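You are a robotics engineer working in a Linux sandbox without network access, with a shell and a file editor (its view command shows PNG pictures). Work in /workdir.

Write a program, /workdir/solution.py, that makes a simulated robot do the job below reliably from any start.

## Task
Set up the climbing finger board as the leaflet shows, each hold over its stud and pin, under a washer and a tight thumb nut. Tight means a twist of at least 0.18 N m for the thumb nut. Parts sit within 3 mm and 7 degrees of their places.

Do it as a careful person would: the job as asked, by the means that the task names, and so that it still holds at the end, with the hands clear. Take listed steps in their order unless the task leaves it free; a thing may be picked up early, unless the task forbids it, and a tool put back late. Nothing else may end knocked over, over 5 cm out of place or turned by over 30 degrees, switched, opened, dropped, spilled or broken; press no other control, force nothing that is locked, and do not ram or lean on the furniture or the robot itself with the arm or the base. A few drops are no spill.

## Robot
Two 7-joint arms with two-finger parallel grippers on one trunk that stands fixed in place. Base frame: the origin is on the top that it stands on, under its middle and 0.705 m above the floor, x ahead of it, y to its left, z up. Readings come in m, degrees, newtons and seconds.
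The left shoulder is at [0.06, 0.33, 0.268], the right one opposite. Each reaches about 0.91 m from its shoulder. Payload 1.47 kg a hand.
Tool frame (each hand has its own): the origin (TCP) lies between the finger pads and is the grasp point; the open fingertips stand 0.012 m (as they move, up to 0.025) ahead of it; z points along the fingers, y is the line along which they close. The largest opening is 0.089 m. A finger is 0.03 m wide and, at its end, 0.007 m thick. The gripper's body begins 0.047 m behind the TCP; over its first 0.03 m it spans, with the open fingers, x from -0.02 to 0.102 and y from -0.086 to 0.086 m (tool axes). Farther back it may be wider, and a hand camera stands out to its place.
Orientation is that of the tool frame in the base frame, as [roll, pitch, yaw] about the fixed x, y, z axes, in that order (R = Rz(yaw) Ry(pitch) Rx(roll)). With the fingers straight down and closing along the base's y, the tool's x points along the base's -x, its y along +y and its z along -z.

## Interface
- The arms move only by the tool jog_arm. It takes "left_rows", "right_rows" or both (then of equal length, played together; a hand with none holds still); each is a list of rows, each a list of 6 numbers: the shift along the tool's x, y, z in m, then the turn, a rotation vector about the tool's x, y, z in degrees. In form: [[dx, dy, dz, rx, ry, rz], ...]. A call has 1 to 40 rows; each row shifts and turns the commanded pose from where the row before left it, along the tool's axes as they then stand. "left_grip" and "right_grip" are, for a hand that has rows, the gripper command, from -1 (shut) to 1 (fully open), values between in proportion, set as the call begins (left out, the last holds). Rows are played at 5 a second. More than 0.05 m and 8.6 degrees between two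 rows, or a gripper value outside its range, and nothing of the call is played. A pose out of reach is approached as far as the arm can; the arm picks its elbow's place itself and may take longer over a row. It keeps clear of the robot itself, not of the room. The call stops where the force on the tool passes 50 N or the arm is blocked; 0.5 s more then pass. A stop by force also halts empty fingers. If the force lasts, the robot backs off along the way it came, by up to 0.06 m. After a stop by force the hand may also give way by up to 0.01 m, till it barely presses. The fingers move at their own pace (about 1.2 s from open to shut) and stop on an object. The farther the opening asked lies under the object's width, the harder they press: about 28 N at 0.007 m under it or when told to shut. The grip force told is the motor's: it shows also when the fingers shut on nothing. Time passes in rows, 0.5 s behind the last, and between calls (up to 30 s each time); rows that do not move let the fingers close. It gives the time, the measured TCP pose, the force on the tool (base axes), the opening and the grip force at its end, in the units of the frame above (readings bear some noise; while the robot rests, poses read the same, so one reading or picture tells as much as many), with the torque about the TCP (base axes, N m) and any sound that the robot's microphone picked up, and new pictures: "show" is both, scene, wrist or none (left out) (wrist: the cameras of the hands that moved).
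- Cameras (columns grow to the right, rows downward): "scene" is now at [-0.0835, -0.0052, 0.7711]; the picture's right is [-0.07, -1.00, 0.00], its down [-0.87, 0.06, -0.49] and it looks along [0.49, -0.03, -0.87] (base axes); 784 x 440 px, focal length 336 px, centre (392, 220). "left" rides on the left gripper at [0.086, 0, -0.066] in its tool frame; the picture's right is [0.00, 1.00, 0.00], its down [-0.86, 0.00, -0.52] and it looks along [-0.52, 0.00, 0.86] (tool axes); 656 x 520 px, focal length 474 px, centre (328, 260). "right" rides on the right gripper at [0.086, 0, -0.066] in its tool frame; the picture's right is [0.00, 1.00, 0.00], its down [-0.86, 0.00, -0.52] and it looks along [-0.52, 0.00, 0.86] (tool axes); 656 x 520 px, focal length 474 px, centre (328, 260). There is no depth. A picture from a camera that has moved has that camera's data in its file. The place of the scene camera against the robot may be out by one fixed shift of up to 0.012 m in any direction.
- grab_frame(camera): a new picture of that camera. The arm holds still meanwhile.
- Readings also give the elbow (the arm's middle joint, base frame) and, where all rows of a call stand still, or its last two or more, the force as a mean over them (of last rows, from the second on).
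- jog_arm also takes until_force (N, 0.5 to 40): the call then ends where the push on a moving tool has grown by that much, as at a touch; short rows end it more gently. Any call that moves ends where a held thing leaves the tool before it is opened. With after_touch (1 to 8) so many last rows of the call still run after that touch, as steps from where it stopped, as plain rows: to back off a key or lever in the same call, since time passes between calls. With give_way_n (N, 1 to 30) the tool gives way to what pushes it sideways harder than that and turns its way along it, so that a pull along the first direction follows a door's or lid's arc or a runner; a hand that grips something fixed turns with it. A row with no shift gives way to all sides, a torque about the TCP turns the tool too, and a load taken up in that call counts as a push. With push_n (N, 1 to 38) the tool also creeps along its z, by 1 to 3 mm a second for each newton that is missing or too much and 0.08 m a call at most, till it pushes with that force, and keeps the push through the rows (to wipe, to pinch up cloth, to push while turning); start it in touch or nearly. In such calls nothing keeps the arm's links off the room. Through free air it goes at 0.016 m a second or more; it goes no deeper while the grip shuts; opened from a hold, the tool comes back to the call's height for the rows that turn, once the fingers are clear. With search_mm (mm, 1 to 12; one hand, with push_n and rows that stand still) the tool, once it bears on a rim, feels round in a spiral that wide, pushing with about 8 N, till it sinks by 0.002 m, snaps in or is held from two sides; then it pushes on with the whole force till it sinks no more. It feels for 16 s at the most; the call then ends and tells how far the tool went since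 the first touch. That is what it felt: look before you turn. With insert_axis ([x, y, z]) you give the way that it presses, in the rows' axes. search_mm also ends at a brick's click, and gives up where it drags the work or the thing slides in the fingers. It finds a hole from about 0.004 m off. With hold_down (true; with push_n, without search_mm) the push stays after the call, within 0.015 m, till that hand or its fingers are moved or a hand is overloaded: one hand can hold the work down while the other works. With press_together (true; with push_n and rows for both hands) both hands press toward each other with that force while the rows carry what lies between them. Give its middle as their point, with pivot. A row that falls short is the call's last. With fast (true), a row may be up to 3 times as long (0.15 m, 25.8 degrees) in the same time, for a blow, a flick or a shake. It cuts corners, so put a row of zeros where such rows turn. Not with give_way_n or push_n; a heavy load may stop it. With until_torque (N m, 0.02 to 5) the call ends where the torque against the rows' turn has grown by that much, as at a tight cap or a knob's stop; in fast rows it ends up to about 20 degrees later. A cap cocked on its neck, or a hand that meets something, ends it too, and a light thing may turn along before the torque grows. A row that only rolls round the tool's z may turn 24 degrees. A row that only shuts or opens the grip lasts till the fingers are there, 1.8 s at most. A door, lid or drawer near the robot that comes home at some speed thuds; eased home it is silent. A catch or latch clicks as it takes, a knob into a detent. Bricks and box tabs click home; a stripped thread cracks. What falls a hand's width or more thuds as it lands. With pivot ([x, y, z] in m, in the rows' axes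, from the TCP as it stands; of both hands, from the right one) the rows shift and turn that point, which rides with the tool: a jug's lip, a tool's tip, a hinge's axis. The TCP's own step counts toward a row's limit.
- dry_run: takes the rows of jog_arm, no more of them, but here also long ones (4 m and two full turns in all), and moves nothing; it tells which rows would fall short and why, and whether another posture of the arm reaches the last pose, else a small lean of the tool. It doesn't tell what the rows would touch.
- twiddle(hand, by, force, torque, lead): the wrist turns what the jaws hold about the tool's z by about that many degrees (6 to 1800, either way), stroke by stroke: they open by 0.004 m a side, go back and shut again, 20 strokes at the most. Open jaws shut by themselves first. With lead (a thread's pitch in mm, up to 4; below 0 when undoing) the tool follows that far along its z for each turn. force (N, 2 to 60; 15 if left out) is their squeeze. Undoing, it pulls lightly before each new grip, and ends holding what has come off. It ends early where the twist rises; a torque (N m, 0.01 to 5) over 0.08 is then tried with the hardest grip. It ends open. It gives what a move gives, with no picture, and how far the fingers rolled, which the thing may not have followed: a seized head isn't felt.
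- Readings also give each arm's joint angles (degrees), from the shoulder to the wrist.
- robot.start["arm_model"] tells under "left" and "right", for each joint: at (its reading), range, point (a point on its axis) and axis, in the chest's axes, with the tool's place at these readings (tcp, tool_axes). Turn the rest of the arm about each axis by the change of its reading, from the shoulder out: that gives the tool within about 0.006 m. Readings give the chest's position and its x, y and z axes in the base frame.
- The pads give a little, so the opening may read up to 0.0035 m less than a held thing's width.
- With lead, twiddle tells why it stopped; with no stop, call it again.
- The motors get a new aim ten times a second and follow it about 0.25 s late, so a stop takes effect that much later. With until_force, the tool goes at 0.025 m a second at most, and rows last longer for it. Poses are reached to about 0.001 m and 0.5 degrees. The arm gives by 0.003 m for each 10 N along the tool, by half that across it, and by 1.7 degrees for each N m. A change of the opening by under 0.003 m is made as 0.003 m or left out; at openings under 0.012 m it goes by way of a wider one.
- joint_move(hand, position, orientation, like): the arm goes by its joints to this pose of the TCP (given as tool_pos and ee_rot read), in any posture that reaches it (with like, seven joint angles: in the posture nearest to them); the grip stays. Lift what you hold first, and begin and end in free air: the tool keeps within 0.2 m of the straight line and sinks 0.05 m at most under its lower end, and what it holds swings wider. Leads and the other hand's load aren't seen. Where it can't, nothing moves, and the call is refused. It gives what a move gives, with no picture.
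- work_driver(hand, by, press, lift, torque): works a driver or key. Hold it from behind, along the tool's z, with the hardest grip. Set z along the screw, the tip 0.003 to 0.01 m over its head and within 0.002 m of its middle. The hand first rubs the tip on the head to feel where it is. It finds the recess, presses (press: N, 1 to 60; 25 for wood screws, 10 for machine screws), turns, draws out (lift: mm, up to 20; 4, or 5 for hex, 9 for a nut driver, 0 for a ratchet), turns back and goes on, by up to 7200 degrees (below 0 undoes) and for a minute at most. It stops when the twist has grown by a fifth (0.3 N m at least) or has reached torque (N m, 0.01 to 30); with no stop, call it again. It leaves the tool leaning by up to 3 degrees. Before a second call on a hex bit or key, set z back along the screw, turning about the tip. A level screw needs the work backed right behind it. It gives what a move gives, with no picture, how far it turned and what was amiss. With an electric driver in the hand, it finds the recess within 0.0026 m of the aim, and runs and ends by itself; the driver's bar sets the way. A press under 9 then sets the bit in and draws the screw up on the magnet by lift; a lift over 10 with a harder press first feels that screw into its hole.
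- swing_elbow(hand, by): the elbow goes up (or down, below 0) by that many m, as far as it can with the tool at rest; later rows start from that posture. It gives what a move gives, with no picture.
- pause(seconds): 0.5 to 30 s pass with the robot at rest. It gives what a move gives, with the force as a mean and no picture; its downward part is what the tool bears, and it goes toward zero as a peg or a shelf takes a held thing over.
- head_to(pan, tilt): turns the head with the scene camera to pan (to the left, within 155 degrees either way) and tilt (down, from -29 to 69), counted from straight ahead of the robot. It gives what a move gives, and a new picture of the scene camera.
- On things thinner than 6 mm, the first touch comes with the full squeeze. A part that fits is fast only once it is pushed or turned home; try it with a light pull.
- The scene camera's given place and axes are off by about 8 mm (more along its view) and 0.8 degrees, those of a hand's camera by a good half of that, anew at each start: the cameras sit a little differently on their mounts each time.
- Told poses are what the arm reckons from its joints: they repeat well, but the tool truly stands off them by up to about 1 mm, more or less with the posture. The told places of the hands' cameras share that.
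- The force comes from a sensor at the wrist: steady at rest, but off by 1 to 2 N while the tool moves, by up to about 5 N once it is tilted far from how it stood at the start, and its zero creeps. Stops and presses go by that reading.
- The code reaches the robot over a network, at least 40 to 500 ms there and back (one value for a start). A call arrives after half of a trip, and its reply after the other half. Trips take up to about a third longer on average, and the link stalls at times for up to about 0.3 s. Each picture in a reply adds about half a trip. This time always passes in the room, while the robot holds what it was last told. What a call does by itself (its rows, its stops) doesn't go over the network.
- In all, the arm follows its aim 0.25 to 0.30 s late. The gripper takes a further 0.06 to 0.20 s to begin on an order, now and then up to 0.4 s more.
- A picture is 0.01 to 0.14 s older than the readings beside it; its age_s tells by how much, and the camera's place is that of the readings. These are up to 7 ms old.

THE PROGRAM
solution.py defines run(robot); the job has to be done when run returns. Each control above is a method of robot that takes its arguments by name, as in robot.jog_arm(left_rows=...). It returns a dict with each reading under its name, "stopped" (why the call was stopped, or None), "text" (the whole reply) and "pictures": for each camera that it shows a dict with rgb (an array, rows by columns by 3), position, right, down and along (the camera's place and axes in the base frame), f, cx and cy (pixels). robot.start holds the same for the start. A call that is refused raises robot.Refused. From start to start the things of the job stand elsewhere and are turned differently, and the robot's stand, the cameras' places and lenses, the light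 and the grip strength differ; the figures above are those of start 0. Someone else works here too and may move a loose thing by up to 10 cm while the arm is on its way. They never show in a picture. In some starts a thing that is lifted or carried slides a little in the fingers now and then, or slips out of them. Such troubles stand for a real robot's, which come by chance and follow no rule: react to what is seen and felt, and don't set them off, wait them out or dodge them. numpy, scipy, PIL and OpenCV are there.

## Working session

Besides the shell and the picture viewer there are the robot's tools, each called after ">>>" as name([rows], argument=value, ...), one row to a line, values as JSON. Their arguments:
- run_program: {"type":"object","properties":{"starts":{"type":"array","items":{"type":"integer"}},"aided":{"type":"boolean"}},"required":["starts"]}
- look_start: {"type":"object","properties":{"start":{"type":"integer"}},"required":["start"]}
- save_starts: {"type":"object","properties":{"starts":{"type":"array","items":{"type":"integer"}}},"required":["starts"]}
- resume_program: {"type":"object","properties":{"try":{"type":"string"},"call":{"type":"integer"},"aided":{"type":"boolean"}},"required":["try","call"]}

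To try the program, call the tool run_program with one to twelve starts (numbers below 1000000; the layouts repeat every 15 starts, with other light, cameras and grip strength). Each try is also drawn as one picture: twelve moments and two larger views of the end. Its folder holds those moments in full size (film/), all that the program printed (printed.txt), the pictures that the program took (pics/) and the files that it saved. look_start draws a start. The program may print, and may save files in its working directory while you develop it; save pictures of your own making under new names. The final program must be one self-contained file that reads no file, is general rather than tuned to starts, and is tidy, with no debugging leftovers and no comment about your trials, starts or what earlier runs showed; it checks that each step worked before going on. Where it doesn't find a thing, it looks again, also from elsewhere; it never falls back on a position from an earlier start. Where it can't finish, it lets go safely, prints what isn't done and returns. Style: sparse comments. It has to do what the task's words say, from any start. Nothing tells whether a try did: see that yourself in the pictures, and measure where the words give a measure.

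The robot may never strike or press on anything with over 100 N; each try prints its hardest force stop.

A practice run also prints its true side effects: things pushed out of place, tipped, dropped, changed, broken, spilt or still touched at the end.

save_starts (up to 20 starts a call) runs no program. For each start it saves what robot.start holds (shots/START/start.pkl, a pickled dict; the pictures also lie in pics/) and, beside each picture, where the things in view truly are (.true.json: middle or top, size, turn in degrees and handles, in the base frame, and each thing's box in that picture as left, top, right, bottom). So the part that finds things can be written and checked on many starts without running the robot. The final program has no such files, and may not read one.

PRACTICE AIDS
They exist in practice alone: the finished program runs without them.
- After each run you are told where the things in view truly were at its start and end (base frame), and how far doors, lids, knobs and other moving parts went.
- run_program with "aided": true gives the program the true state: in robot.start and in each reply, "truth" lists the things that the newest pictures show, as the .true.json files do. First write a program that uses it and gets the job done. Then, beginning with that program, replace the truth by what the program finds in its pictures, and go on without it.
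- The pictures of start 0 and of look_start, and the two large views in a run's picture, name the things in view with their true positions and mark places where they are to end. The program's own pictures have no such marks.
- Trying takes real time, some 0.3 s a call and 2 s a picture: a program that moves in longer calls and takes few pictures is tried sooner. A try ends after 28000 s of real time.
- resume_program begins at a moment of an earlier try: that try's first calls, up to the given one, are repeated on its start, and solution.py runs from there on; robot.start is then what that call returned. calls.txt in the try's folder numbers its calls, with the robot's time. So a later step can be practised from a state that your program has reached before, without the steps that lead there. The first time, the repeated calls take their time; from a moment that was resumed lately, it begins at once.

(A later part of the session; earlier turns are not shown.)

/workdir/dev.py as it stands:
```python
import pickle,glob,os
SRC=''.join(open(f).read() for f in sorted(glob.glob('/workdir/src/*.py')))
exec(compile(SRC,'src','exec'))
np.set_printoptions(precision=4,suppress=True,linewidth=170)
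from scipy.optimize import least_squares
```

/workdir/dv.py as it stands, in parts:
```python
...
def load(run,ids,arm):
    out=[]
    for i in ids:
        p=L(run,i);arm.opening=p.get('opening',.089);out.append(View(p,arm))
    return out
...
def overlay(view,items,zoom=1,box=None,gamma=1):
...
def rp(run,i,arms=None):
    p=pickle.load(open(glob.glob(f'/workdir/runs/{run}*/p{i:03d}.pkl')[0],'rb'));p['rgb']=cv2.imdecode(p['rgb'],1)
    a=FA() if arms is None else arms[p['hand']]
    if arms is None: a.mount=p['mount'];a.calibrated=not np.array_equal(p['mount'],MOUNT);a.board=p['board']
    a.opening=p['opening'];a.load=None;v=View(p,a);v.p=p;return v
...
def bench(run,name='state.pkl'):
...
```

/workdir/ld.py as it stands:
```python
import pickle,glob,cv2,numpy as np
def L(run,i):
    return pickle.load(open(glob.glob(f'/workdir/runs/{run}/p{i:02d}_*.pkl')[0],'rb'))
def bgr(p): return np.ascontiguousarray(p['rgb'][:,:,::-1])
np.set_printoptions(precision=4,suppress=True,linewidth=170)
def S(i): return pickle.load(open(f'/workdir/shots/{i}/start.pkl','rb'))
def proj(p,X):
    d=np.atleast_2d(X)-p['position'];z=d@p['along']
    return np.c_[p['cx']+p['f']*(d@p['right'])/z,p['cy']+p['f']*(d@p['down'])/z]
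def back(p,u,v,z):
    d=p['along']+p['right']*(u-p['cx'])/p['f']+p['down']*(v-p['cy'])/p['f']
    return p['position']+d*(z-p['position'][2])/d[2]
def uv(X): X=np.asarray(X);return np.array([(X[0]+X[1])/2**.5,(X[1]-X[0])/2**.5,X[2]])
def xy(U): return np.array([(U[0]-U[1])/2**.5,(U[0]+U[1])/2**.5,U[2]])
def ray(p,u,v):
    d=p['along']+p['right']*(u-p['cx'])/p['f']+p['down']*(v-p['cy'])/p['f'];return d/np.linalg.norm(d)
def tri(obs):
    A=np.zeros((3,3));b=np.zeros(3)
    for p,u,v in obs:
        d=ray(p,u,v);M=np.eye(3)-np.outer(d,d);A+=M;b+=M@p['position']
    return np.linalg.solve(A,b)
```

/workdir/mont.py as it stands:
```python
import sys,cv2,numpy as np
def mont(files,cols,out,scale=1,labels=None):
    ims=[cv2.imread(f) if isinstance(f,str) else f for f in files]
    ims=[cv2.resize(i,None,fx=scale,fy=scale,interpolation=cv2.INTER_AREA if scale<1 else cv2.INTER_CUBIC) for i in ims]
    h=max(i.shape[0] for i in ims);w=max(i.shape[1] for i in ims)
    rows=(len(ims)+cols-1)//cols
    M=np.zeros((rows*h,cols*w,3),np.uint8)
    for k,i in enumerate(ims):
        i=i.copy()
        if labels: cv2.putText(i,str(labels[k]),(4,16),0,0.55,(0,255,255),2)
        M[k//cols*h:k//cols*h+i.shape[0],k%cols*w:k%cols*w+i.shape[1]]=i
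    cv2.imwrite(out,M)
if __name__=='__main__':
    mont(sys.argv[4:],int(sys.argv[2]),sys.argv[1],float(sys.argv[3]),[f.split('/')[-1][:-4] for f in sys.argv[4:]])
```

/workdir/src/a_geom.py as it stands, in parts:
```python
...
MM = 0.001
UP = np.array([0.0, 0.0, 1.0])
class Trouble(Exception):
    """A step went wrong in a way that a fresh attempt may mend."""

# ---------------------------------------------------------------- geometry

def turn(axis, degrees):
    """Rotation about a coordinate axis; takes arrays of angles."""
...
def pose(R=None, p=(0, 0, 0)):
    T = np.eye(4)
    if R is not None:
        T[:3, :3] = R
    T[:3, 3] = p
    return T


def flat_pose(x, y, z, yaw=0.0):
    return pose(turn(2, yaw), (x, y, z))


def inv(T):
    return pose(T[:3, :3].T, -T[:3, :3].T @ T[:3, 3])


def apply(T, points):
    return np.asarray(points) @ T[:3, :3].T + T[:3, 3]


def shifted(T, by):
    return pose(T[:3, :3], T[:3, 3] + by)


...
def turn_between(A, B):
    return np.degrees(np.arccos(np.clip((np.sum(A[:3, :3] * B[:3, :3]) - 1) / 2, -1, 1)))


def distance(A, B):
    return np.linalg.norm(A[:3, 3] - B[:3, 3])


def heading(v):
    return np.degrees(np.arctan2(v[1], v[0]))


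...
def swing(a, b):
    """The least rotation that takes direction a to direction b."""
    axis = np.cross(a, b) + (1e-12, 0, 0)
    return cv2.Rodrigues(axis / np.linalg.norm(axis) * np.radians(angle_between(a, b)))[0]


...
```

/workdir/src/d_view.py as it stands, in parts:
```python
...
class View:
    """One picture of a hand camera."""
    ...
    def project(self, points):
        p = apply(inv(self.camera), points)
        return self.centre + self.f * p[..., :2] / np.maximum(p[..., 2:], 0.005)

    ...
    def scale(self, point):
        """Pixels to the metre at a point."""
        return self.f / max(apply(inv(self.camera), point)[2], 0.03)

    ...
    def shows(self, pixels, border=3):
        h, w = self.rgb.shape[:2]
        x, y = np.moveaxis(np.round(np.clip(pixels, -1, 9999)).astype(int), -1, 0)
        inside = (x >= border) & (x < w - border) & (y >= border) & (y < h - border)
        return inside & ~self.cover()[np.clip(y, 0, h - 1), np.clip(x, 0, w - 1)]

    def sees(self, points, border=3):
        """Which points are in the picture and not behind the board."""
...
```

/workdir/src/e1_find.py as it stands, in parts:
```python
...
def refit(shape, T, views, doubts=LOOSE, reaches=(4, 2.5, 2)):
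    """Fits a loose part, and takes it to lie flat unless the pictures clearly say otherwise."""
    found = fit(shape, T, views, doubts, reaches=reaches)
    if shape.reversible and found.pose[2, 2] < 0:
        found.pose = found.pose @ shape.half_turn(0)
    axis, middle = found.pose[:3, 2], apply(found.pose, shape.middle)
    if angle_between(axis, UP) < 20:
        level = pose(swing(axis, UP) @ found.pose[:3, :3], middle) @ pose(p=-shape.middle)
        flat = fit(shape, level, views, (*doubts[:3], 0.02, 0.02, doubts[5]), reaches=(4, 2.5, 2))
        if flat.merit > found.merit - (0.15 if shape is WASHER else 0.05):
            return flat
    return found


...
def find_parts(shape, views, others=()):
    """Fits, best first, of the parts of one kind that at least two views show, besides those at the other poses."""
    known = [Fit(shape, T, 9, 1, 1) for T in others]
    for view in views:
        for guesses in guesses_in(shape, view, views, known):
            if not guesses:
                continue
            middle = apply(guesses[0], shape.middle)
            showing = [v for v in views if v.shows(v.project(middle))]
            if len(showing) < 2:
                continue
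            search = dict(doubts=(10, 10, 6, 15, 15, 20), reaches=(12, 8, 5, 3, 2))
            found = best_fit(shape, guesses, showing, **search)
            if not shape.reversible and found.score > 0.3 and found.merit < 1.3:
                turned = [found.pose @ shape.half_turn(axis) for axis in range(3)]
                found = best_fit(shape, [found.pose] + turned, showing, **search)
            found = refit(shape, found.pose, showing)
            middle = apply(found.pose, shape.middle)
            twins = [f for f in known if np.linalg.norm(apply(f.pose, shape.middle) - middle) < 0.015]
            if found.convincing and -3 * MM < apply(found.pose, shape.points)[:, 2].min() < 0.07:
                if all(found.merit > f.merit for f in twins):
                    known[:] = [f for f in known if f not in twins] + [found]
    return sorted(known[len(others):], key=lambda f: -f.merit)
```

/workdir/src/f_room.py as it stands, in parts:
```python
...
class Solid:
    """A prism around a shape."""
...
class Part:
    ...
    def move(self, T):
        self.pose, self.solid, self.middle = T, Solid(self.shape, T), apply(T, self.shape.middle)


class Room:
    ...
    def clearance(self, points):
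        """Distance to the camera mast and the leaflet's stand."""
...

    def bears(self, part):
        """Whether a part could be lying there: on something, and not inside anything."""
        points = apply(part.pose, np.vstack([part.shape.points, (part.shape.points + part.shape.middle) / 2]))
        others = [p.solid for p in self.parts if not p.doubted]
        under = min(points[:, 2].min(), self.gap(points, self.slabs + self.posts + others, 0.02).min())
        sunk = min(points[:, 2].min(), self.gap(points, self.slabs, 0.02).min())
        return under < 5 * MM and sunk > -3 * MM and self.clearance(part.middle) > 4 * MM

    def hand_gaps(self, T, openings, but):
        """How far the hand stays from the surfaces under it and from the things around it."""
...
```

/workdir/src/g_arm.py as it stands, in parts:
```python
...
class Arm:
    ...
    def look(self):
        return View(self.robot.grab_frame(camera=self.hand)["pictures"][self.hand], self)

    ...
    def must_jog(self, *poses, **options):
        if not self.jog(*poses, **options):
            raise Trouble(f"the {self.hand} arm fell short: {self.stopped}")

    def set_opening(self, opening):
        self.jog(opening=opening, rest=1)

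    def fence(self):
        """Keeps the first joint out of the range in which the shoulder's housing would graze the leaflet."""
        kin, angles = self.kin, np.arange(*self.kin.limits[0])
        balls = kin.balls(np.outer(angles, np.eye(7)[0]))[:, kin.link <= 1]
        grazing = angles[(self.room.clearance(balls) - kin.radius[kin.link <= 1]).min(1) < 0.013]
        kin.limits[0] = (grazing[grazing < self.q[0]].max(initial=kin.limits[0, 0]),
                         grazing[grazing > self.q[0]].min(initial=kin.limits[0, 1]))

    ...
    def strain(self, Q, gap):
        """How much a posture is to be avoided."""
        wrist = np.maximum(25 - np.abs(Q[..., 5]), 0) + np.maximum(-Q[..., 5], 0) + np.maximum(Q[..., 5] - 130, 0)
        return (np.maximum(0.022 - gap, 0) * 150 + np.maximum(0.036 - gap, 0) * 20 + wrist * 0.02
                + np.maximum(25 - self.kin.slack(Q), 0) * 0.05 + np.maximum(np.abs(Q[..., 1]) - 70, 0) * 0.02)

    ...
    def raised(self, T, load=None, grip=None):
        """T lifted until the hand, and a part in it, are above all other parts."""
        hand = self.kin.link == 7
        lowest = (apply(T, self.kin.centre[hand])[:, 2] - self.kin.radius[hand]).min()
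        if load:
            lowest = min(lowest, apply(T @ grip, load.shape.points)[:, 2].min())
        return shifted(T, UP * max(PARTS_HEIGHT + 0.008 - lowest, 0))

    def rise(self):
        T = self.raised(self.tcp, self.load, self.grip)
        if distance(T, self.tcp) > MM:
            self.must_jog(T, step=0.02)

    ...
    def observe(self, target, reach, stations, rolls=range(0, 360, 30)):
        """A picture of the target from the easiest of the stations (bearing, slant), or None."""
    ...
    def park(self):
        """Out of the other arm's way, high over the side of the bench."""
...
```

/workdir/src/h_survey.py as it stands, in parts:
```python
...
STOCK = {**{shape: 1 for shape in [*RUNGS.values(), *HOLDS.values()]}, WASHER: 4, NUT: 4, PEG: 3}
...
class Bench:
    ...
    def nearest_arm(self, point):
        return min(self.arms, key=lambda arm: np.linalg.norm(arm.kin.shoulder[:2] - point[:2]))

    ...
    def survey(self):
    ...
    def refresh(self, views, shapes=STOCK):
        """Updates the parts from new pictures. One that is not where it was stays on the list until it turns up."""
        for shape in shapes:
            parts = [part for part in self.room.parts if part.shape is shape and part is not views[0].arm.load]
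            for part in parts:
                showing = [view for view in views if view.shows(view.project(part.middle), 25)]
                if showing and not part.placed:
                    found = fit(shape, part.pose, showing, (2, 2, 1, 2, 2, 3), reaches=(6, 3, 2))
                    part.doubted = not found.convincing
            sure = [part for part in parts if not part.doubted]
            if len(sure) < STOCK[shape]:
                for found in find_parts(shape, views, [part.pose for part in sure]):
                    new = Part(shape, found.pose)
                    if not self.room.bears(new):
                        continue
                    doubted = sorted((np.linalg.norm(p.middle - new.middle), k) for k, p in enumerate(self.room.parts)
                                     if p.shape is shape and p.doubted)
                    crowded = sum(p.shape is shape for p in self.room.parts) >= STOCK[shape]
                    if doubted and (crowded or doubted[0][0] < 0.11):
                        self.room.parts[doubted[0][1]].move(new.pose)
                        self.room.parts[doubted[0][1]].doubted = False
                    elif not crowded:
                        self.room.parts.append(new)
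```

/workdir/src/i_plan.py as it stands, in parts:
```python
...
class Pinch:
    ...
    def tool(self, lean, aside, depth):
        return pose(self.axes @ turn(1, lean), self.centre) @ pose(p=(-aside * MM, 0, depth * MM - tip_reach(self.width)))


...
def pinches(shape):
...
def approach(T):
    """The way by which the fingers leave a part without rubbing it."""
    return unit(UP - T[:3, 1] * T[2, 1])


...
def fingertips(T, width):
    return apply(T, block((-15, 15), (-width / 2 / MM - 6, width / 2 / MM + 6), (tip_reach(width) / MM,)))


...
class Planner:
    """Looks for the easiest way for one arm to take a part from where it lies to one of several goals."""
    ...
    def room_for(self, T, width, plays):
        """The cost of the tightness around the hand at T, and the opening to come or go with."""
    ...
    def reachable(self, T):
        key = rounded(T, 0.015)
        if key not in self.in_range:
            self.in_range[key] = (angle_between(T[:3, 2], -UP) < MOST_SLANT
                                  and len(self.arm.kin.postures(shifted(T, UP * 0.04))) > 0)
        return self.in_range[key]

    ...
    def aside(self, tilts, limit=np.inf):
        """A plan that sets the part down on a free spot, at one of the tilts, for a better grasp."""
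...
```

```bash
cd /workdir; python - <<'E'
p='src/e1_find.py';s=open(p).read()
s=s.replace('''    if shape.reversible and found.pose[2, 2] < 0:
        found.pose = found.pose @ shape.half_turn(0)
''','')
s=s.replace('''            found = refit(shape, found.pose, showing)
''','''            upended = shape.reversible and found.pose[2, 2] < 0
            found = refit(shape, found.pose @ shape.half_turn(0) if upended else found.pose, showing)
''')
open(p,'w').write(s)
p='src/f_room.py';s=open(p).read()
s=s.replace('''    def bears(self, part):''','''    def settled(self, shape, T):
        """T moved onto the surface that the part all but rests on."""
        points = apply(T, shape.points)
        gap = min(points[:, 2].min(), self.gap(points, self.slabs, 0.02).min())
        return shifted(T, -UP * gap) if abs(gap) < 2.5 * MM else T

    def bears(self, part):''')
open(p,'w').write(s)
p='src/h_survey.py';s=open(p).read()
s=s.replace("new = Part(shape, found.pose)","new = Part(shape, self.room.settled(shape, found.pose))")
s=s.replace("showing = [view for view in views if view.shows(view.project(part.middle), 25)]","showing = [view for view in views if view.sees(part.middle, 25)]")
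s=s.replace('''                    found = fit(shape, part.pose, showing, (2, 2, 1, 2, 2, 3), reaches=(6, 3, 2))
                    part.doubted = not found.convincing
''','''                    found = refit(shape, part.pose, showing, (3, 3, 2, 4, 4, 6), (8, 5, 3, 2))
                    part.doubted = not found.convincing
                    if found.convincing and len(showing) > 1:
                        part.move(self.room.settled(shape, found.pose))
''')
s+='''    def look_around(self, point, shapes, reach=0.3):
        """Three pictures of one place, from different sides."""
        arm = self.nearest_arm(point)
        self.take_turn(arm)
        first = heading(arm.kin.shoulder - point)
        views = [arm.observe(point, reach, [(first + bearing + more, slant) for more in (0, 30, -30)])
                 for bearing, slant in ((0, 8), (-70, 25), (70, 25))]
        if sum(view is not None for view in views) > 1:
            self.refresh(list(filter(None, views)), shapes)

    def loose(self, shape):
        return [part for part in self.room.parts if part.shape is shape and not part.placed and not part.doubted]

    def hunt(self, shape):
        """Looks for a part where such parts were last seen, and then all over the bench."""
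        board = self.arms[0].board
        lost = [part.middle * (1, 1, 0) for part in self.room.parts if part.shape is shape and part.doubted]
        home = apply(board, (-0.3 if shape in [*HOLDS.values(), *RUNGS.values()] else 0.3, 0, 0))
        places = [apply(board, (x, y, 0)) for x in np.arange(-0.48, 0.5, 0.16) for y in (-0.17, 0.03, 0.2)]
        places = [p for p in places if self.room.clearance(p) > 0.03]
        places.sort(key=lambda p: min(np.linalg.norm(p - q) for q in lost + [home]))
        for point in lost + places:
            self.look_around(point, STOCK)
            if self.loose(shape):
                return
        raise Lost(f"a {shape.name} is nowhere to be seen")

    def take_turn(self, arm):
        arm.other.park()
        arm.rise()
        if not arm.load and arm.opening < FULL_OPENING - 4 * MM:
            arm.set_opening(FULL_OPENING)


'''
s=s.replace("\n\n\n    def look_around","\n\n    def look_around")
open(p,'w').write(s)
p='src/a_geom.py';s=open(p).read()
s=s.replace('''

# ---------------------------------------------------------------- geometry''','''

class Lost(Trouble):
    """A part cannot be found or reached."""


# ---------------------------------------------------------------- geometry''')
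open(p,'w').write(s)
E
cat > src/j_job.py <<'E'
# ---------------------------------------------------------------- doing the job

PITCH = 1.25
TIGHT = 0.25


def entry_level(shape):
    """The height at which a part first meets what it goes on or into."""
    return BOARD_TOP if shape is PEG else DOWEL_TOP if shape in RUNGS.values() else STUD_TOP


def lined_up(shape, T, goal):
    """The goal; for a round part that is at T, with the spin that it has."""
    return pose(swing(T[:3, 2], goal[:3, 2]) @ T[:3, :3], goal[:3, 3]) if shape.round else goal


class Job(Bench):
    def choose(self, shape, target):
        """A plan for one of the loose parts, and whether it leads straight to the target."""
        if not self.loose(shape):
            self.hunt(shape)
        reach = lambda part: np.linalg.norm(self.nearest_arm(part.middle).kin.shoulder[:2] - part.middle[:2])
        parts = sorted(self.loose(shape), key=lambda part: reach(part) - 0.3 * abs(part.pose[2, 2]))
        nearest = self.nearest_arm(parts[0].middle)
        for arm in (nearest, nearest.other):
            arm.other.park()
            planners, best = [Planner(self.room, arm, part) for part in parts], None
            for planner in planners:
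                if not best or best.cost > 4:
                    best = planner.direct(target, best.cost if best else np.inf) or best
            if best:
                return best, True
            for tilts in ([(0, 0), (1, 15), (2, 25)], [(0, 90)] * shape.round):
                for planner in planners:
                    plan = planner.aside(tilts)
                    if plan:
                        return plan, False
        raise Lost(f"no grasp reaches the {shape.name}")

    def track(self, part, views):
        """Refines the part's pose from close by."""
        found = refit(part.shape, part.pose, views, (3, 3, 1.5, 3, 3, 8), (12, 8, 5, 3, 2))
        moved = np.linalg.norm(apply(found.pose, part.shape.middle) - part.middle)
        note('track', part.shape.name, show(found.pose), 'sc %.2f h %.2f seen %.2f moved %.1f turn %.1f' % (found.score, found.holes, found.seen, moved * 1e3, turn_between(found.pose, part.pose)))  #D
        if not found.convincing or moved > 5 * MM:
            part.doubted = True
            raise Trouble(f"the {part.shape.name} is not where it was")
        part.move(found.pose)

    def pick(self, plan):
        arm, part = plan.arm, plan.part
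        self.take_turn(arm)
        T = part.pose @ plan.tool
        arm.go(arm.raised(T), [T])
        views = [arm.look()]
        self.track(part, views)
        T = part.pose @ plan.tool
        top = apply(part.pose, part.shape.points)[:, 2].max()
        near = shifted(T, approach(T) * (top + 6 * MM - fingertips(T, plan.width)[:, 2].min()))
        arm.must_jog(near, step=0.005, opening=plan.opening, until_force=6)
        self.track(part, views + [arm.look()])
        T = part.pose @ plan.tool
        way = approach(T) * distance(T, near)
        arm.must_jog(shifted(T, way), T, step=0.003, until_force=6)
        note('at grasp', show(inv(T) @ arm.tcp), 'F', arm.force)  #D
        arm.set_opening(plan.width - 10 * MM)
        note('closed %.1f of %.1f' % (arm.opening * 1e3, plan.width * 1e3), 'F', arm.force, show(inv(T) @ arm.tcp))  #D
        if not -5 * MM < arm.opening - plan.width < 3 * MM:
            part.doubted = True
            raise Trouble(f"the fingers missed the {part.shape.name}")
        arm.load, arm.grip, arm.span = part, inv(plan.tool), arm.opening
        arm.must_jog(shifted(arm.tcp, way), step=0.005)
        arm.rise()

    def sight_load(self, arm):
        """Sees how the part sits in the fingers."""
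        shape, view, T = arm.load.shape, arm.look(), arm.tcp @ arm.grip
        found = fit(shape, T, [view], (1.5, 0.3, 0.7, 1, 3, 1 if shape.round else 4), arm.tcp[:3, :3], (10, 6, 4, 2.5, 2))
        note('in hand', show(pose(p=shape.middle * -1) @ inv(T) @ found.pose @ pose(p=shape.middle)), 'sc %.2f h %.2f seen %.2f' % (found.score, found.holes, found.seen))  #D
        if found.convincing:
            arm.grip = inv(arm.tcp) @ found.pose
        return view

    def tool_for(self, arm, goal, above=0.0):
        return shifted(lined_up(arm.load.shape, arm.tcp @ arm.grip, goal), UP * above) @ inv(arm.grip)

    def bring(self, plan, above):
        arm = plan.arm
        T = plan.goal @ plan.tool
        arm.go(arm.raised(T, arm.load, arm.grip), [T])
        arm.must_jog(shifted(T, UP * above), step=0.005, until_force=8)
        self.sight_load(arm)
        arm.must_jog(self.tool_for(arm, plan.goal, above))

    def left_to_go(self, arm, goal):
        return (arm.tcp @ arm.grip)[2, 3] - goal[2, 3]

    def let_go(self, arm, opening):
        part, T = arm.load, arm.tcp @ arm.grip
        arm.load = None
        part.move(T)
        arm.set_opening(opening)
        arm.must_jog(shifted(arm.tcp, approach(arm.tcp) * 0.03), step=0.006)

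    def set_aside(self, plan):
        self.bring(plan, 0.012)
        plan.arm.jog(self.tool_for(plan.arm, plan.goal, -1.5 * MM), step=0.0012, until_force=3)
        self.let_go(plan.arm, plan.release)
        plan.part.doubted = True
        self.look_around(plan.part.middle, [plan.part.shape], 0.22)

    def mount(self, plan, target):
        arm, shape, goal = plan.arm, plan.part.shape, plan.goal
        entry = arm.board[2, 3] + entry_level(shape) - goal[2, 3]
        self.bring(plan, entry + 4 * MM)
        for attempt in range(3):
            arm.jog(self.tool_for(arm, goal, 0 if shape is WASHER else -2 * MM), step=0.002, until_force=8)
            left = self.left_to_go(arm, goal)
            note('left %.1f of %.1f' % (left * 1e3, entry * 1e3), 'F', arm.force, 'T', arm.torque, 'off', show(inv(goal) @ arm.tcp @ arm.grip))  #D
            if left < 1.5 * MM or shape is NUT:
                break
            arm.jog(shifted(arm.tcp, UP * 3 * MM))
            self.sight_load(arm)
            arm.jog(self.tool_for(arm, goal, left + 3 * MM))
        else:
            raise Trouble(f"the {shape.name} does not go home")
        if shape is NUT:
            self.screw(arm, goal)
        self.let_go(arm, plan.release)
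        views = [arm.look()]
        arm.rise()
        views.append(arm.look())
        found = fit(shape, lined_up(shape, plan.part.pose, arm.board @ target if shape.round else goal), views, (2, 2, 2, 3, 3, 5))
        note('placed', show(inv(arm.board @ target) @ found.pose), 'sc %.2f h %.2f' % (found.score, found.holes))  #D
        plan.part.move(arm.board @ target)
        plan.part.placed = True

    def screw(self, arm, goal):
        for _ in range(6):
            arm.call("twiddle", hand=arm.hand, by=1800, lead=PITCH, torque=TIGHT)
            note('left %.1f' % (self.left_to_go(arm, goal) * 1e3), arm.text)  #D
            if arm.stopped or self.left_to_go(arm, goal) < 0:
                break

    def do_step(self, shape, target):
        for _ in range(4):
            plan, direct = self.choose(shape, target)
            note('PLAN', shape.name, direct, plan.arm.hand, 'cost %.1f' % plan.cost, show(plan.part.pose @ plan.tool), '->', show(plan.goal @ plan.tool), 'open %.0f' % (plan.opening * 1e3))  #D
            self.pick(plan)
            if direct:
                return self.mount(plan, target)
            self.set_aside(plan)
E
cat > hook.py <<'E'
# development hooks: log calls, save pictures and state
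import time as _t
_LOG=open('log.txt','w',buffering=1);_N=[0];_T0=_t.process_time();_CALLS=[0];_NOW=[0]
def note(*a): print(f'[{_CALLS[0]} p{_N[0]} t{_NOW[0]:.0f} c{_t.process_time()-_T0:.0f}]',*a,file=_LOG)
def show(T): return 'p%s r%s'%(' '.join('%.1f'%x for x in T[:3,3]*1e3).join('[]'),' '.join('%.1f'%x for x in Rotation.from_matrix(T[:3,:3]).as_euler('xyz',degrees=True)).join('[]'))
np.set_printoptions(precision=2,suppress=True,linewidth=200)
def _look(self):
    r=self.robot.grab_frame(camera=self.hand);p=r['pictures'][self.hand];_CALLS[0]+=1
    d=dict(p,opening=self.opening,hand=self.hand,mount=self.mount,board=self.board,q=self.q,tcp=self.tcp,truth=r.get('truth'),load=self.load and self.load.shape.name,grip=self.grip,parts=[(x.shape.name,x.pose) for x in self.room.parts])
    d['rgb']=cv2.imencode('.png',p['rgb'])[1]
    pickle.dump(d,open(f'p{_N[0]:03d}.pkl','wb'));v=View(p,self);v.n=_N[0];_N[0]+=1
    return v
Arm.look=_look
_read=Arm.read
def read(self,reply): _read(self,reply);_NOW[0]=reply['time_s']
Arm.read=read
_call=Arm.call
def call(self,control,**a):
    try: _call(self,control,**a);_CALLS[0]+=1
    except Trouble as e: note('REFUSED',e);_CALLS[0]+=1;raise
    extra=' '.join(l for l in self.text.splitlines() if not l.startswith(('left_','right_','time_s','chest','head pan')))
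    if self.stopped or control not in('jog_arm','joint_move') or any(w in extra for w in('leant','heard','sound','short','touch')):
        note('  ',self.hand,control,{k:v for k,v in a.items() if 'rows' not in k and k not in('like','hand','position','orientation')},'|',self.stopped,'|',extra[:400],'F',self.force,'z%.1f'%(self.tcp[2,3]*1e3))
Arm.call=call
def save_state(job,name='state.pkl'):
    r=job.room
    pickle.dump(dict(leaflet=r.leaflet,slabs=[s.__dict__ for s in r.slabs],posts=[s.__dict__ for s in r.posts],parts=[(p.shape.name,p.pose,p.placed) for p in r.parts],
      arms=[(a.mount,a.board,a.q) for a in job.arms],steps=[(s.name,T) for s,T in job.steps or []],calls=_CALLS[0]),open(name,'wb'))
def load_state(job,name):
    d=pickle.load(open(name,'rb'));r=job.room;by={s.name:s for s in STOCK}
    def sol(x): s=Solid.__new__(Solid);s.__dict__.update(x);return s
    r.leaflet=d['leaflet'];r.slabs=[sol(x) for x in d['slabs']];r.posts=[sol(x) for x in d['posts']];r.parts=[]
    for n,T,pl in d['parts']: p=Part(by[n],T);p.placed=pl;r.parts.append(p)
    for a,(m,b,q) in zip(job.arms,d['arms']): a.mount,a.board,a.calibrated=m,b,True;a.fence()
    job.steps=[(by[n],T) for n,T in d['steps']];_CALLS[0]=d['calls'];return d
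E
cat > solution.py <<'E'
exec(open('/workdir/dev.py').read());exec(open('/workdir/hook.py').read())
def run(robot):
    job=Job(robot)
    try:
        job.survey()
        for k,(shape,target) in enumerate(job.steps[:11]):
            save_state(job,f'state{k}.pkl');note('STEP',k)
            job.do_step(shape,target)
    except Trouble as e: print('TROUBLE',e)
    save_state(job)
E
```

```text
(no output)
```

>>> run_program(starts=[1])

```text
start 1: the program ran to its end; ended at 444 s after 266 calls; force stops 0; side effects: none; picture: runs/014_start1/film.png
truly, at the start (base frame, m): red climbing hold middle [0.253, -0.106, 0.02], turned 53.0 degrees; thick washer middle [0.683, 0.148, 0.018], turned 45.0 degrees; blue climbing hold middle [0.226, -0.298, 0.02], turned 107.0 degrees; thick washer middle [0.724, 0.19, 0.018], turned 45.0 degrees; yellow climbing hold middle [0.166, -0.187, 0.02], turned 45.0 degrees; thick washer middle [0.765, 0.231, 0.018], turned 45.0 degrees; thick washer middle [0.806, 0.272, 0.018], turned 45.0 degrees; dark finger rung middle [0.175, -0.069, 0.019], turned 45.0 degrees; pale finger rung middle [0.129, -0.015, 0.016], turned 70.0 degrees; climbing peg middle [0.58, 0.279, 0.044], turned -154.0 degrees; climbing peg middle [0.696, 0.491, 0.012], turned -44.0 degrees; climbing peg middle [0.764, 0.288, 0.044], turned -80.0 degrees; thumb nut middle [0.659, 0.313, 0.017], turned -41.0 degrees; thumb nut middle [0.513, 0.337, 0.017], turned 165.0 degrees; thumb nut middle [0.672, 0.236, 0.017], turned 160.0 degrees; thumb nut middle [0.726, 0.374, 0.017], turned -4.0 degrees
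truly, at the end (base frame, m): red climbing hold middle [0.295, 0.056, 0.037], turned 45.0 degrees; thick washer middle [0.301, 0.05, 0.05], turned 56.0 degrees; blue climbing hold middle [0.452, 0.207, 0.037], turned 135.0 degrees; yellow climbing hold middle [0.383, -0.021, 0.037], turned -45.0 degrees; thick washer middle [0.378, -0.026, 0.05], turned 47.0 degrees; green climbing hold middle [0.534, 0.134, 0.037], turned -134.0 degrees; dark finger rung middle [0.361, 0.149, 0.036], turned 45.0 degrees; pale finger rung middle [0.398, 0.112, 0.033], turned 45.0 degrees; climbing peg middle [0.58, 0.279, 0.044], turned -154.0 degrees; climbing peg middle [0.696, 0.491, 0.012], turned -44.0 degrees; climbing peg middle [0.764, 0.288, 0.044], turned -80.0 degrees; coffee dripper middle [0.616, 0.767, 0.159], turned -55.0 degrees; finger board leaflet middle [0.239, 0.27, 0.133], turned 45.0 degrees
truly, parts that move: coffee mill crank turns from 0 (shut) to 360 (open) degrees: 0 at the start, 0 to 0 on the way, 0 at the end; coffee mill drawer slides from 0 (shut) to 75 (open) mm: 0 at the start, 0 to 0 on the way, 0 at the end
TROUBLE no grasp reaches the washer
```

```bash
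cd /workdir; cut -c1-330 runs/014_start1/log.txt
```

```text
[60 p26 t102 c42] STEP 0
[61 p26 t122 c43] PLAN dark rung True right cost 1.4 p[176.2 -69.7 37.0] r[-180.0 0.0 -135.0] -> p[361.4 148.2 53.8] r[-179.9 0.0 -135.0] open 38
[64 p27 t127 c43] track dark rung p[175.8 -69.4 8.4] r[-0.0 -0.0 45.0] sc 0.93 h 1.00 seen 1.00 moved 0.8 turn 0.0
[66 p28 t130 c43] track dark rung p[175.7 -69.5 8.7] r[-0.0 -0.0 45.0] sc 0.92 h 0.99 seen 1.00 moved 0.3 turn 0.0
[67 p28 t133 c43] at grasp p[0.1 -0.1 0.1] r[-0.0 0.1 -0.5] F [0.1 0.2 0.1]
[68 p28 t134 c43] closed 24.1 of 24.0 F [0.2 0.  0.2] p[0.1 -0.1 0.1] r[-0.0 0.0 -0.5]
[74 p29 t144 c43] in hand p[0.4 -0.6 -0.5] r[0.3 -0.4 -0.0] sc 0.87 h 0.93 seen 0.57
[76 p29 t148 c43] left -0.7 of 12.1 F [-0.5 -1.1  2.7] T [ 0.1  -0.08  0.01] off p[0.2 0.2 -0.7] r[0.1 -0.3 -0.0]
[81 p31 t152 c44] placed p[-0.0 0.2 -0.4] r[-0.3 -0.1 -0.0] sc 0.88 h 0.85
[81 p31 t152 c44] STEP 1
[81 p31 t152 c50] PLAN pale rung True right cost 4.6 p[146.1 28.0 37.0] r[-180.0 0.0 -110.2] -> p[430.7 144.0 53.9] r[-179.9 0.0 -135.0] open 38
[87 p32 t166 c50] track pale rung p[129.8 -15.6 8.1] r[-0.0 0.0 69.8] sc 1.00 h 1.00 seen 0.81 moved 1.2 turn 0.0
[89 p33 t170 c50] track pale rung p[129.8 -15.4 8.2] r[0.0 0.0 69.8] sc 0.97 h 0.93 seen 0.85 moved 0.2 turn 0.0
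[90 p33 t172 c50] at grasp p[-0.3 -0.1 0.1] r[0.1 0.1 0.0] F [0.1 0.3 0. ]
[91 p33 t174 c50] closed 24.1 of 24.0 F [0.2 0.  0.1] p[-0.3 -0.1 0.1] r[0.1 0.1 0.0]
[96 p34 t183 c51] in hand p[0.0 -0.1 0.0] r[0.6 -0.6 -0.5] sc 0.89 h 0.98 seen 0.69
[98 p34 t186 c51] left -0.1 of 12.0 F [-1.2 -1.9  3.7] T [0.   0.07 0.  ] off p[-0.1 0.5 -0.1] r[0.1 0.1 -0.2]
[103 p36 t191 c51] placed p[-0.3 0.2 -0.1] r[0.3 0.4 -0.2] sc 0.86 h 0.96
[103 p36 t191 c51] STEP 2
[103 p36 t191 c51] PLAN red hold True right cost 1.5 p[264.6 -114.7 32.8] r[-180.0 0.0 143.2] -> p[304.9 46.3 49.6] r[180.0 0.1 135.0] open 71
[107 p37 t197 c51] track red hold p[260.6 -112.1 8.5] r[-0.0 0.0 142.9] sc 0.93 h 1.00 seen 1.00 moved 0.8 turn 0.4
[109 p38 t200 c51] track red hold p[260.5 -112.1 8.6] r[-0.0 0.0 142.7] sc 0.90 h 0.98 seen 1.00 moved 0.2 turn 0.2
[110 p38 t203 c51] at grasp p[-0.1 0.2 0.1] r[0.1 0.4 -0.1] F [0.2 0.  0.1]
[111 p38 t204 c51] closed 57.1 of 56.9 F [ 0.4 -0.1  0.8] p[-0.1 0.2 -0.0] r[0.1 0.4 -0.1]
[116 p39 t211 c52] in hand p[0.2 0.5 0.4] r[-0.3 0.3 -0.1] sc 0.89 h 0.99 seen 0.78
[118 p39 t218 c52] left 0.3 of 40.1 F [-0.1 -1.2  2.4] T [ 0.   -0.03 -0.01] off p[0.2 0.8 0.3] r[0.2 -0.2 -0.0]
[123 p41 t222 c52] placed p[-0.3 0.1 -0.5] r[-0.3 0.1 -0.3] sc 0.80 h 0.65
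[123 p41 t222 c52] STEP 3
[123 p41 t222 c52] PLAN blue hold True right cost 2.9 p[230.6 -297.8 34.2] r[180.0 -0.0 16.6] -> p[454.8 209.1 51.0] r[179.9 -0.0 45.0] open 62
[130 p42 t233 c53] track blue hold p[233.3 -296.4 9.1] r[0.0 0.0 -163.3] sc 0.96 h 1.00 seen 1.00 moved 0.6 turn 0.1
[132 p43 t236 c53] track blue hold p[233.2 -296.5 9.1] r[0.0 0.0 -163.4] sc 0.96 h 0.99 seen 1.00 moved 0.1 turn 0.1
[133 p43 t239 c53] at grasp p[-0.5 -0.1 -0.1] r[-0.1 -0.1 0.0] F [0. 0. 0.]
[134 p43 t241 c53] closed 47.9 of 48.1 F [ 0.1 -0.5  0.2] p[-0.3 -0.1 -0.2] r[-0.1 -0.1 0.0]
[137 p43 t245 c53] REFUSED joint_move was refused: it found no way there; nothing moved
[139 p43 t247 c53] REFUSED joint_move was refused: it found no way there; nothing moved
[147 p44 t256 c53] in hand p[-2.0 0.4 -1.1] r[0.2 4.6 0.4] sc 0.94 h 0.96 seen 0.75
[149 p44 t262 c53] left 0.2 of 40.0 F [-3.8 -2.2  3.6] T [-0.06  0.06  0.02] off p[-0.4 -0.4 0.2] r[-0.2 0.0 -0.2]
[154 p46 t267 c53] placed p[-0.7 -0.0 0.1] r[0.3 -0.2 -0.4] sc 0.84 h 0.56
[154 p46 t267 c53] STEP 4
[154 p46 t267 c60] PLAN yellow hold True right cost 2.8 p[167.8 -188.6 33.1] r[180.0 -0.0 135.1] -> p[383.1 -22.3 50.0] r[179.9 -0.0 45.0] open 69
[158 p47 t279 c60] track yellow hold p[171.8 -193.5 9.5] r[0.0 -0.0 135.0] sc 0.97 h 1.00 seen 1.00 moved 1.0 turn 0.1
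[160 p48 t282 c60] track yellow hold p[171.6 -193.0 9.5] r[-0.0 -0.0 135.0] sc 0.96 h 0.98 seen 1.00 moved 0.5 turn 0.0
[161 p48 t285 c60] at grasp p[0.2 0.2 0.5] r[0.1 -0.1 0.2] F [ 0.4 -0.4 -0.3]
[162 p48 t286 c60] closed 54.8 of 55.1 F [ 0.6 -0.5  0.5] p[0.2 0.2 0.5] r[0.1 -0.1 0.2]
[164 p48 t290 c60] REFUSED joint_move was refused: it found no way there; nothing moved
[166 p48 t292 c60] REFUSED joint_move was refused: it found no way there; nothing moved
[172 p49 t299 c60] in hand p[0.0 -0.6 0.4] r[-0.1 -0.5 0.1] sc 0.96 h 0.98 seen 0.75
[174 p49 t305 c60] left 0.5 of 39.9 F [-1.4 -1.7  4.8] T [-0.04 -0.03 -0.05] off p[-0.2 0.1 0.5] r[0.2 -0.1 -0.0]
[179 p51 t310 c60] placed p[0.0 0.3 -0.1] r[-0.3 -0.4 -0.2] sc 0.82 h 0.73
[179 p51 t310 c60] STEP 5
[179 p51 t310 c61] PLAN green hold True right cost 1.0 p[355.1 -244.8 34.7] r[180.0 -0.0 143.2] -> p[532.4 135.5 51.7] r[-180.0 -0.1 -45.0] open 58
[182 p52 t315 c61] track green hold p[356.0 -245.6 9.1] r[-0.0 0.0 143.0] sc 0.87 h 0.99 seen 1.00 moved 0.7 turn 0.2
[184 p53 t318 c61] track green hold p[355.7 -245.4 9.4] r[-0.0 -0.0 143.0] sc 0.85 h 0.99 seen 1.00 moved 0.4 turn 0.0
[185 p53 t321 c61] at grasp p[0.5 0.6 -0.2] r[0.1 -0.0 0.2] F [ 0.2 -0.1 -0.2]
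[186 p53 t323 c61] closed 43.9 of 44.1 F [ 0.2 -0.1 -0.2] p[0.6 0.6 -0.2] r[0.1 -0.0 -0.3]
[194 p54 t334 c61] in hand p[0.4 -0.1 -0.8] r[-0.3 -0.2 -0.3] sc 0.85 h 0.93 seen 0.76
[196 p54 t341 c61] left 0.0 of 39.9 F [-1.4 -1.4  2.7] T [0.01 0.13 0.01] off p[0.2 -0.0 0.0] r[-0.0 0.2 0.2]
[201 p56 t345 c61] placed p[-0.1 0.2 -0.5] r[-0.2 0.2 0.5] sc 0.76 h 0.64
[201 p56 t345 c61] STEP 6
[202 p56 t349 c62] PLAN washer True left cost 1.9 p[684.9 148.8 39.6] r[-180.0 0.0 -13.8] -> p[302.8 49.5 77.1] r[180.0 -0.0 0.0] open 36
[204 p57 t353 c63] track washer p[684.8 148.6 17.2] r[0.0 0.0 -11.5] sc 0.76 h 0.84 seen 1.00 moved 0.2 turn 2.3
[206 p58 t357 c63] track washer p[684.5 148.8 16.2] r[0.0 -0.0 -11.1] sc 0.70 h 0.68 seen 1.00 moved 1.1 turn 0.4
[207 p58 t359 c63] at grasp p[0.0 0.5 -0.2] r[0.1 -0.1 -0.2] F [-0.4 -0.1  0.2]
[208 p58 t361 c63] closed 21.5 of 22.0 F [-0.1 -0.4  0.3] p[0.0 0.5 -0.4] r[0.1 -0.0 -0.2]
[214 p59 t368 c63] in hand p[0.3 0.3 -0.2] r[-0.1 -0.2 0.0] sc 0.69 h 0.51 seen 0.74
[216 p59 t372 c63] left -0.5 of 12.0 F [-0.4 -0.2 -0.1] T [ 0.03 -0.05  0.01] off p[0.7 -0.1 -0.5] r[-0.2 0.1 0.1]
[221 p61 t376 c63] placed p[-0.2 0.6 -0.5] r[-1.5 0.8 -44.6] sc 0.74 h 0.68
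[221 p61 t376 c63] STEP 7
[221 p61 t376 c64] PLAN washer True left cost 2.2 p[725.8 189.9 39.7] r[-180.0 0.0 -10.3] -> p[457.7 211.4 77.1] r[180.0 -0.0 0.0] open 36
[225 p62 t382 c65] track washer p[725.9 189.8 17.1] r[-0.0 0.0 -11.6] sc 0.71 h 0.83 seen 1.00 moved 0.2 turn 1.3
[227 p63 t386 c65] track washer p[724.8 189.9 15.3] r[0.0 0.0 -12.5] sc 0.66 h 0.62 seen 1.00 moved 2.1 turn 0.9
[228 p63 t388 c65] at grasp p[0.3 0.0 -0.0] r[-0.2 -0.1 -0.1] F [-0.6 -0.2  0.2]
[229 p63 t390 c65] closed 21.5 of 22.0 F [-0.4 -0.4  0.5] p[0.4 0.2 -0.1] r[-0.2 -0.1 -0.1]
[235 p64 t397 c65] in hand p[-0.3 0.1 0.3] r[0.1 -0.0 0.0] sc 0.71 h 0.55 seen 0.74
[237 p64 t401 c65] left 0.4 of 12.1 F [-0.1  0.   0. ] T [ 0.   -0.01  0.01] off p[0.1 -0.0 0.4] r[-0.1 -0.4 0.2]
[242 p66 t404 c65] placed p[-0.1 -0.0 -0.3] r[-1.3 0.3 -43.9] sc 0.74 h 0.66
[242 p66 t404 c65] STEP 8
[242 p66 t404 c66] PLAN washer True left cost 3.1 p[763.7 233.0 40.6] r[180.0 -10.0 -35.4] -> p[375.9 -24.9 79.5] r[180.0 -10.1 -30.0] open 36
[248 p67 t414 c67] track washer p[766.4 230.8 16.3] r[0.0 0.0 -6.4] sc 0.81 h 0.93 seen 1.00 moved 0.8 turn 1.0
[250 p68 t417 c67] track washer p[766.6 230.7 16.5] r[-0.0 -0.0 -5.9] sc 0.80 h 0.86 seen 1.00 moved 0.3 turn 0.5
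[251 p68 t419 c67] at grasp p[0.4 -0.1 -0.3] r[-0.0 -0.0 0.1] F [-0.1  0.   0.2]
[252 p68 t420 c67] closed 21.5 of 22.0 F [ 0.  -0.3  0.4] p[0.3 0.1 -0.2] r[-0.1 -0.0 0.1]
[258 p69 t428 c67] in hand p[1.2 0.4 0.0] r[-1.3 -1.6 0.0] sc 0.80 h 0.71 seen 0.74
[260 p69 t432 c67] left -0.0 of 10.9 F [-0.2 -0.4  0.1] T [ 0.07 -0.02  0.01] off p[0.1 0.2 -0.0] r[-0.2 0.2 0.0]
[265 p71 t436 c67] placed p[0.5 0.1 0.1] r[-0.9 -0.4 -44.6] sc 0.77 h 0.67
[265 p71 t436 c67] STEP 9
```

```bash
cd /workdir; cat > t2.py <<'E'
from dv import *
note=print
job=bench('014_start1','state9.pkl');arm=job.arms[1]
w=job.loose(WASHER)[0];print(show(w.pose),arm.q,[p.middle for p in job.room.parts if p.shape is PEG])
pl=Planner(job.room,arm,w);print(pl.direct(job.steps[9][1]))
for pin in pinches(WASHER):
  for lean in (-30,-20,20,30,40):
    T=w.pose@pin.tool(lean,-10*np.sign(lean),3)
    if pl.reachable(T): print(round(heading(T[:,0])),lean,pl.room_for(T,pin.width,(14,9,5)),pl.strain(T),np.round(job.room.hand_gaps(T,(.022,.03),w),4))
E
python t2.py | cut -c1-190
```

```text
p[808.06 272.04  16.52] rpy[-0.    0.    8.85] [150.1 -53.  -90.1 126.6 -66.5  65.2  63.7] [array([0.766 , 0.2881, 0.043 ]), array([0.5816, 0.2789, 0.0438]), array([0.6983, 0.4916, 0.0128])]
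None
9 20 (inf, None) 1.5633369037951224 [ 0.0058 -0.0007]
9 30 (inf, None) 1.0039089597164372 [ 0.0051 -0.0092]
9 40 (inf, None) 0.8183838456348334 [ 0.0045 -0.0114]
39 20 (inf, None) 4.406916732865028 [ 0.0058 -0.0068]
39 30 (inf, None) 1.705387743231922 [ 0.0051 -0.0106]
39 40 (inf, None) 1.552271108919285 [ 0.0045 -0.0102]
69 30 (inf, None) inf [ 0.0051 -0.0046]
69 40 (np.float64(1.0533943838223965), 0.027) inf [ 0.0045 -0.0004]
129 -30 (inf, None) 1.364170393004387 [ 0.0051 -0.0092]
129 -20 (inf, None) 2.0434668636434887 [ 0.0058 -0.0021]
159 -30 (inf, None) 1.5733618185441989 [ 0.0051 -0.0095]
159 -20 (inf, None) 1.6299276243411396 [ 0.0058 -0.0021]
-171 -30 (inf, None) 1.5259149726151118 [ 0.0051 -0.0092]
-171 -20 (inf, None) 2.0866120921563382 [ 0.0058 -0.0021]
-141 -30 (inf, None) 2.098977050713619 [ 0.0051 -0.0106]
-141 -20 (inf, None) 4.827390388895562 [ 0.0058 -0.0068]
-111 -30 (inf, None) inf [ 0.0051 -0.0046]
-51 20 (inf, None) 2.165568888623403 [ 0.0058 -0.0007]
-51 30 (inf, None) 1.5184269611484043 [ 0.0051 -0.0092]
-51 40 (inf, None) 1.138771579150239 [ 0.0046 -0.0112]
-21 20 (inf, None) 1.5526355121680302 [ 0.0058 -0.0007]
-21 30 (inf, None) 0.9453493049670407 [ 0.0051 -0.0075]
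-21 40 (inf, None) 0.7581210136777233 [ 0.0046 -0.0098]
```

```bash
cd /workdir; cat > t2.py <<'E'
from dv import *
R='014_start1';ims=[]
def near(v,name,pt): return min((T for n,T in v.p['parts'] if n==name),key=lambda T:np.linalg.norm(T[:3,3]-pt))
for i,T in ((62,flat_pose(.7259,.1898,.0171)),(63,flat_pose(.7259,.1898,.0171)),(63,flat_pose(.7248,.1899,.0153)),(64,None),(69,None),(65,flat_pose(0,0,0))):
    v=rp(R,i)
    if T is None: T=v.tool@v.p['grip']
    if i==65: T=v.p['board']@flat_pose(.112,.055,.048)
    s=v.scale(T[:3,3]);z=12000/s
    ims.append(overlay(v,[(WASHER,T)],z,(apply(T,WASHER.middle),int(500/z),int(400/z))))
mont(ims,3,'v/a.png',1)
E
python t2.py
```

```text
(no output)
```

View /workdir/v/a.png

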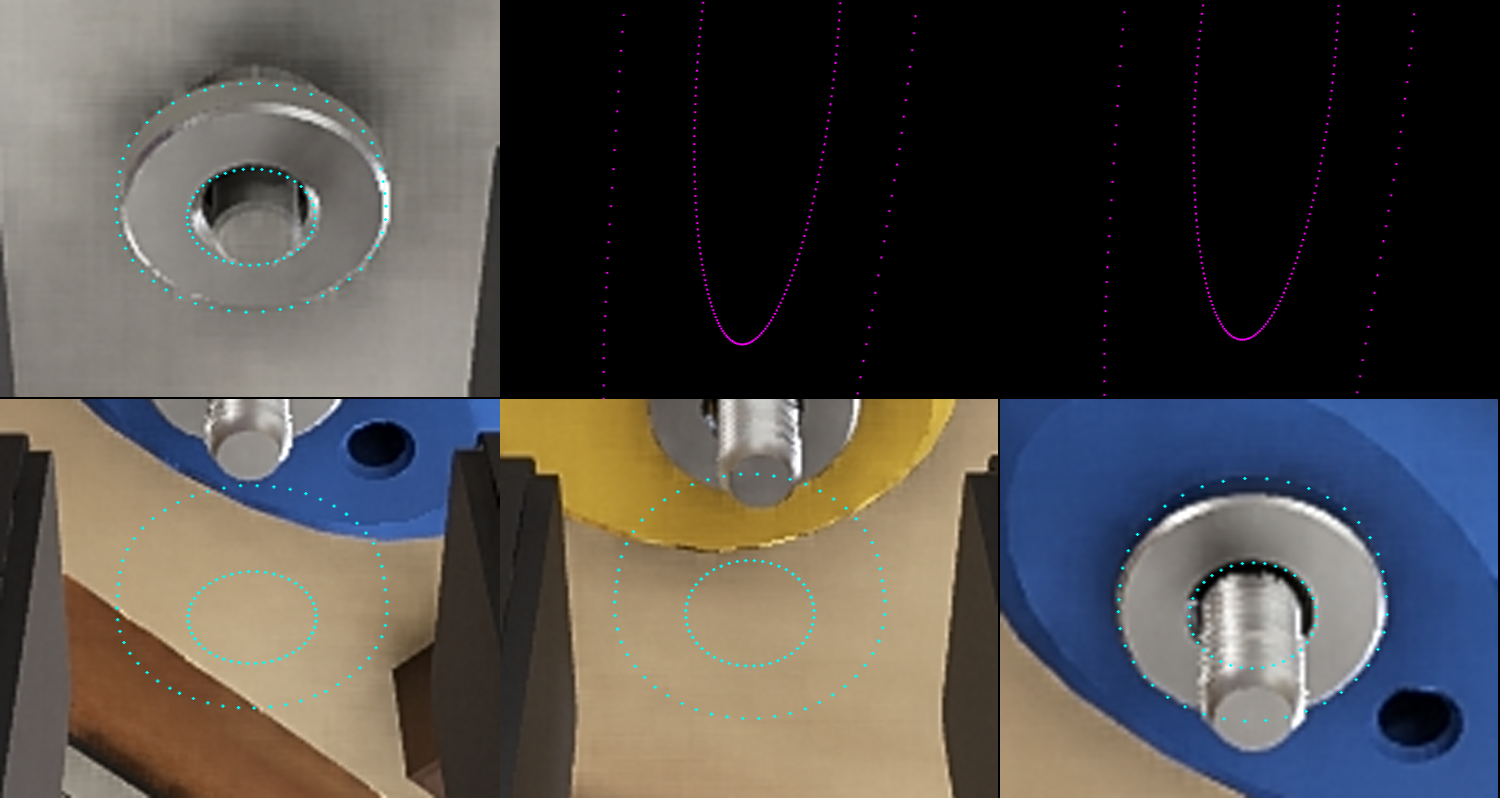

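```bash
cd /workdir; cat > t2.py <<'E'
from dv import *
R='014_start1';ims=[]
for i,T in ((61,flat_pose(.7259,.1898,.0171)),(62,flat_pose(.7248,.1899,.0153)),(57,flat_pose(.6845,.1488,.0162)),(58,None),(63,None),(68,None)):
    v=rp(R,i)
    if T is None: T=v.tool@v.p['grip']
    s=v.scale(T[:3,3]);z=16000/s
    ims.append(overlay(v,[(WASHER,T)],z,(apply(T,WASHER.middle),int(500/z),int(400/z))))
mont(ims,3,'v/a.png',1)
E
python t2.py
```

```text
(no output)
```

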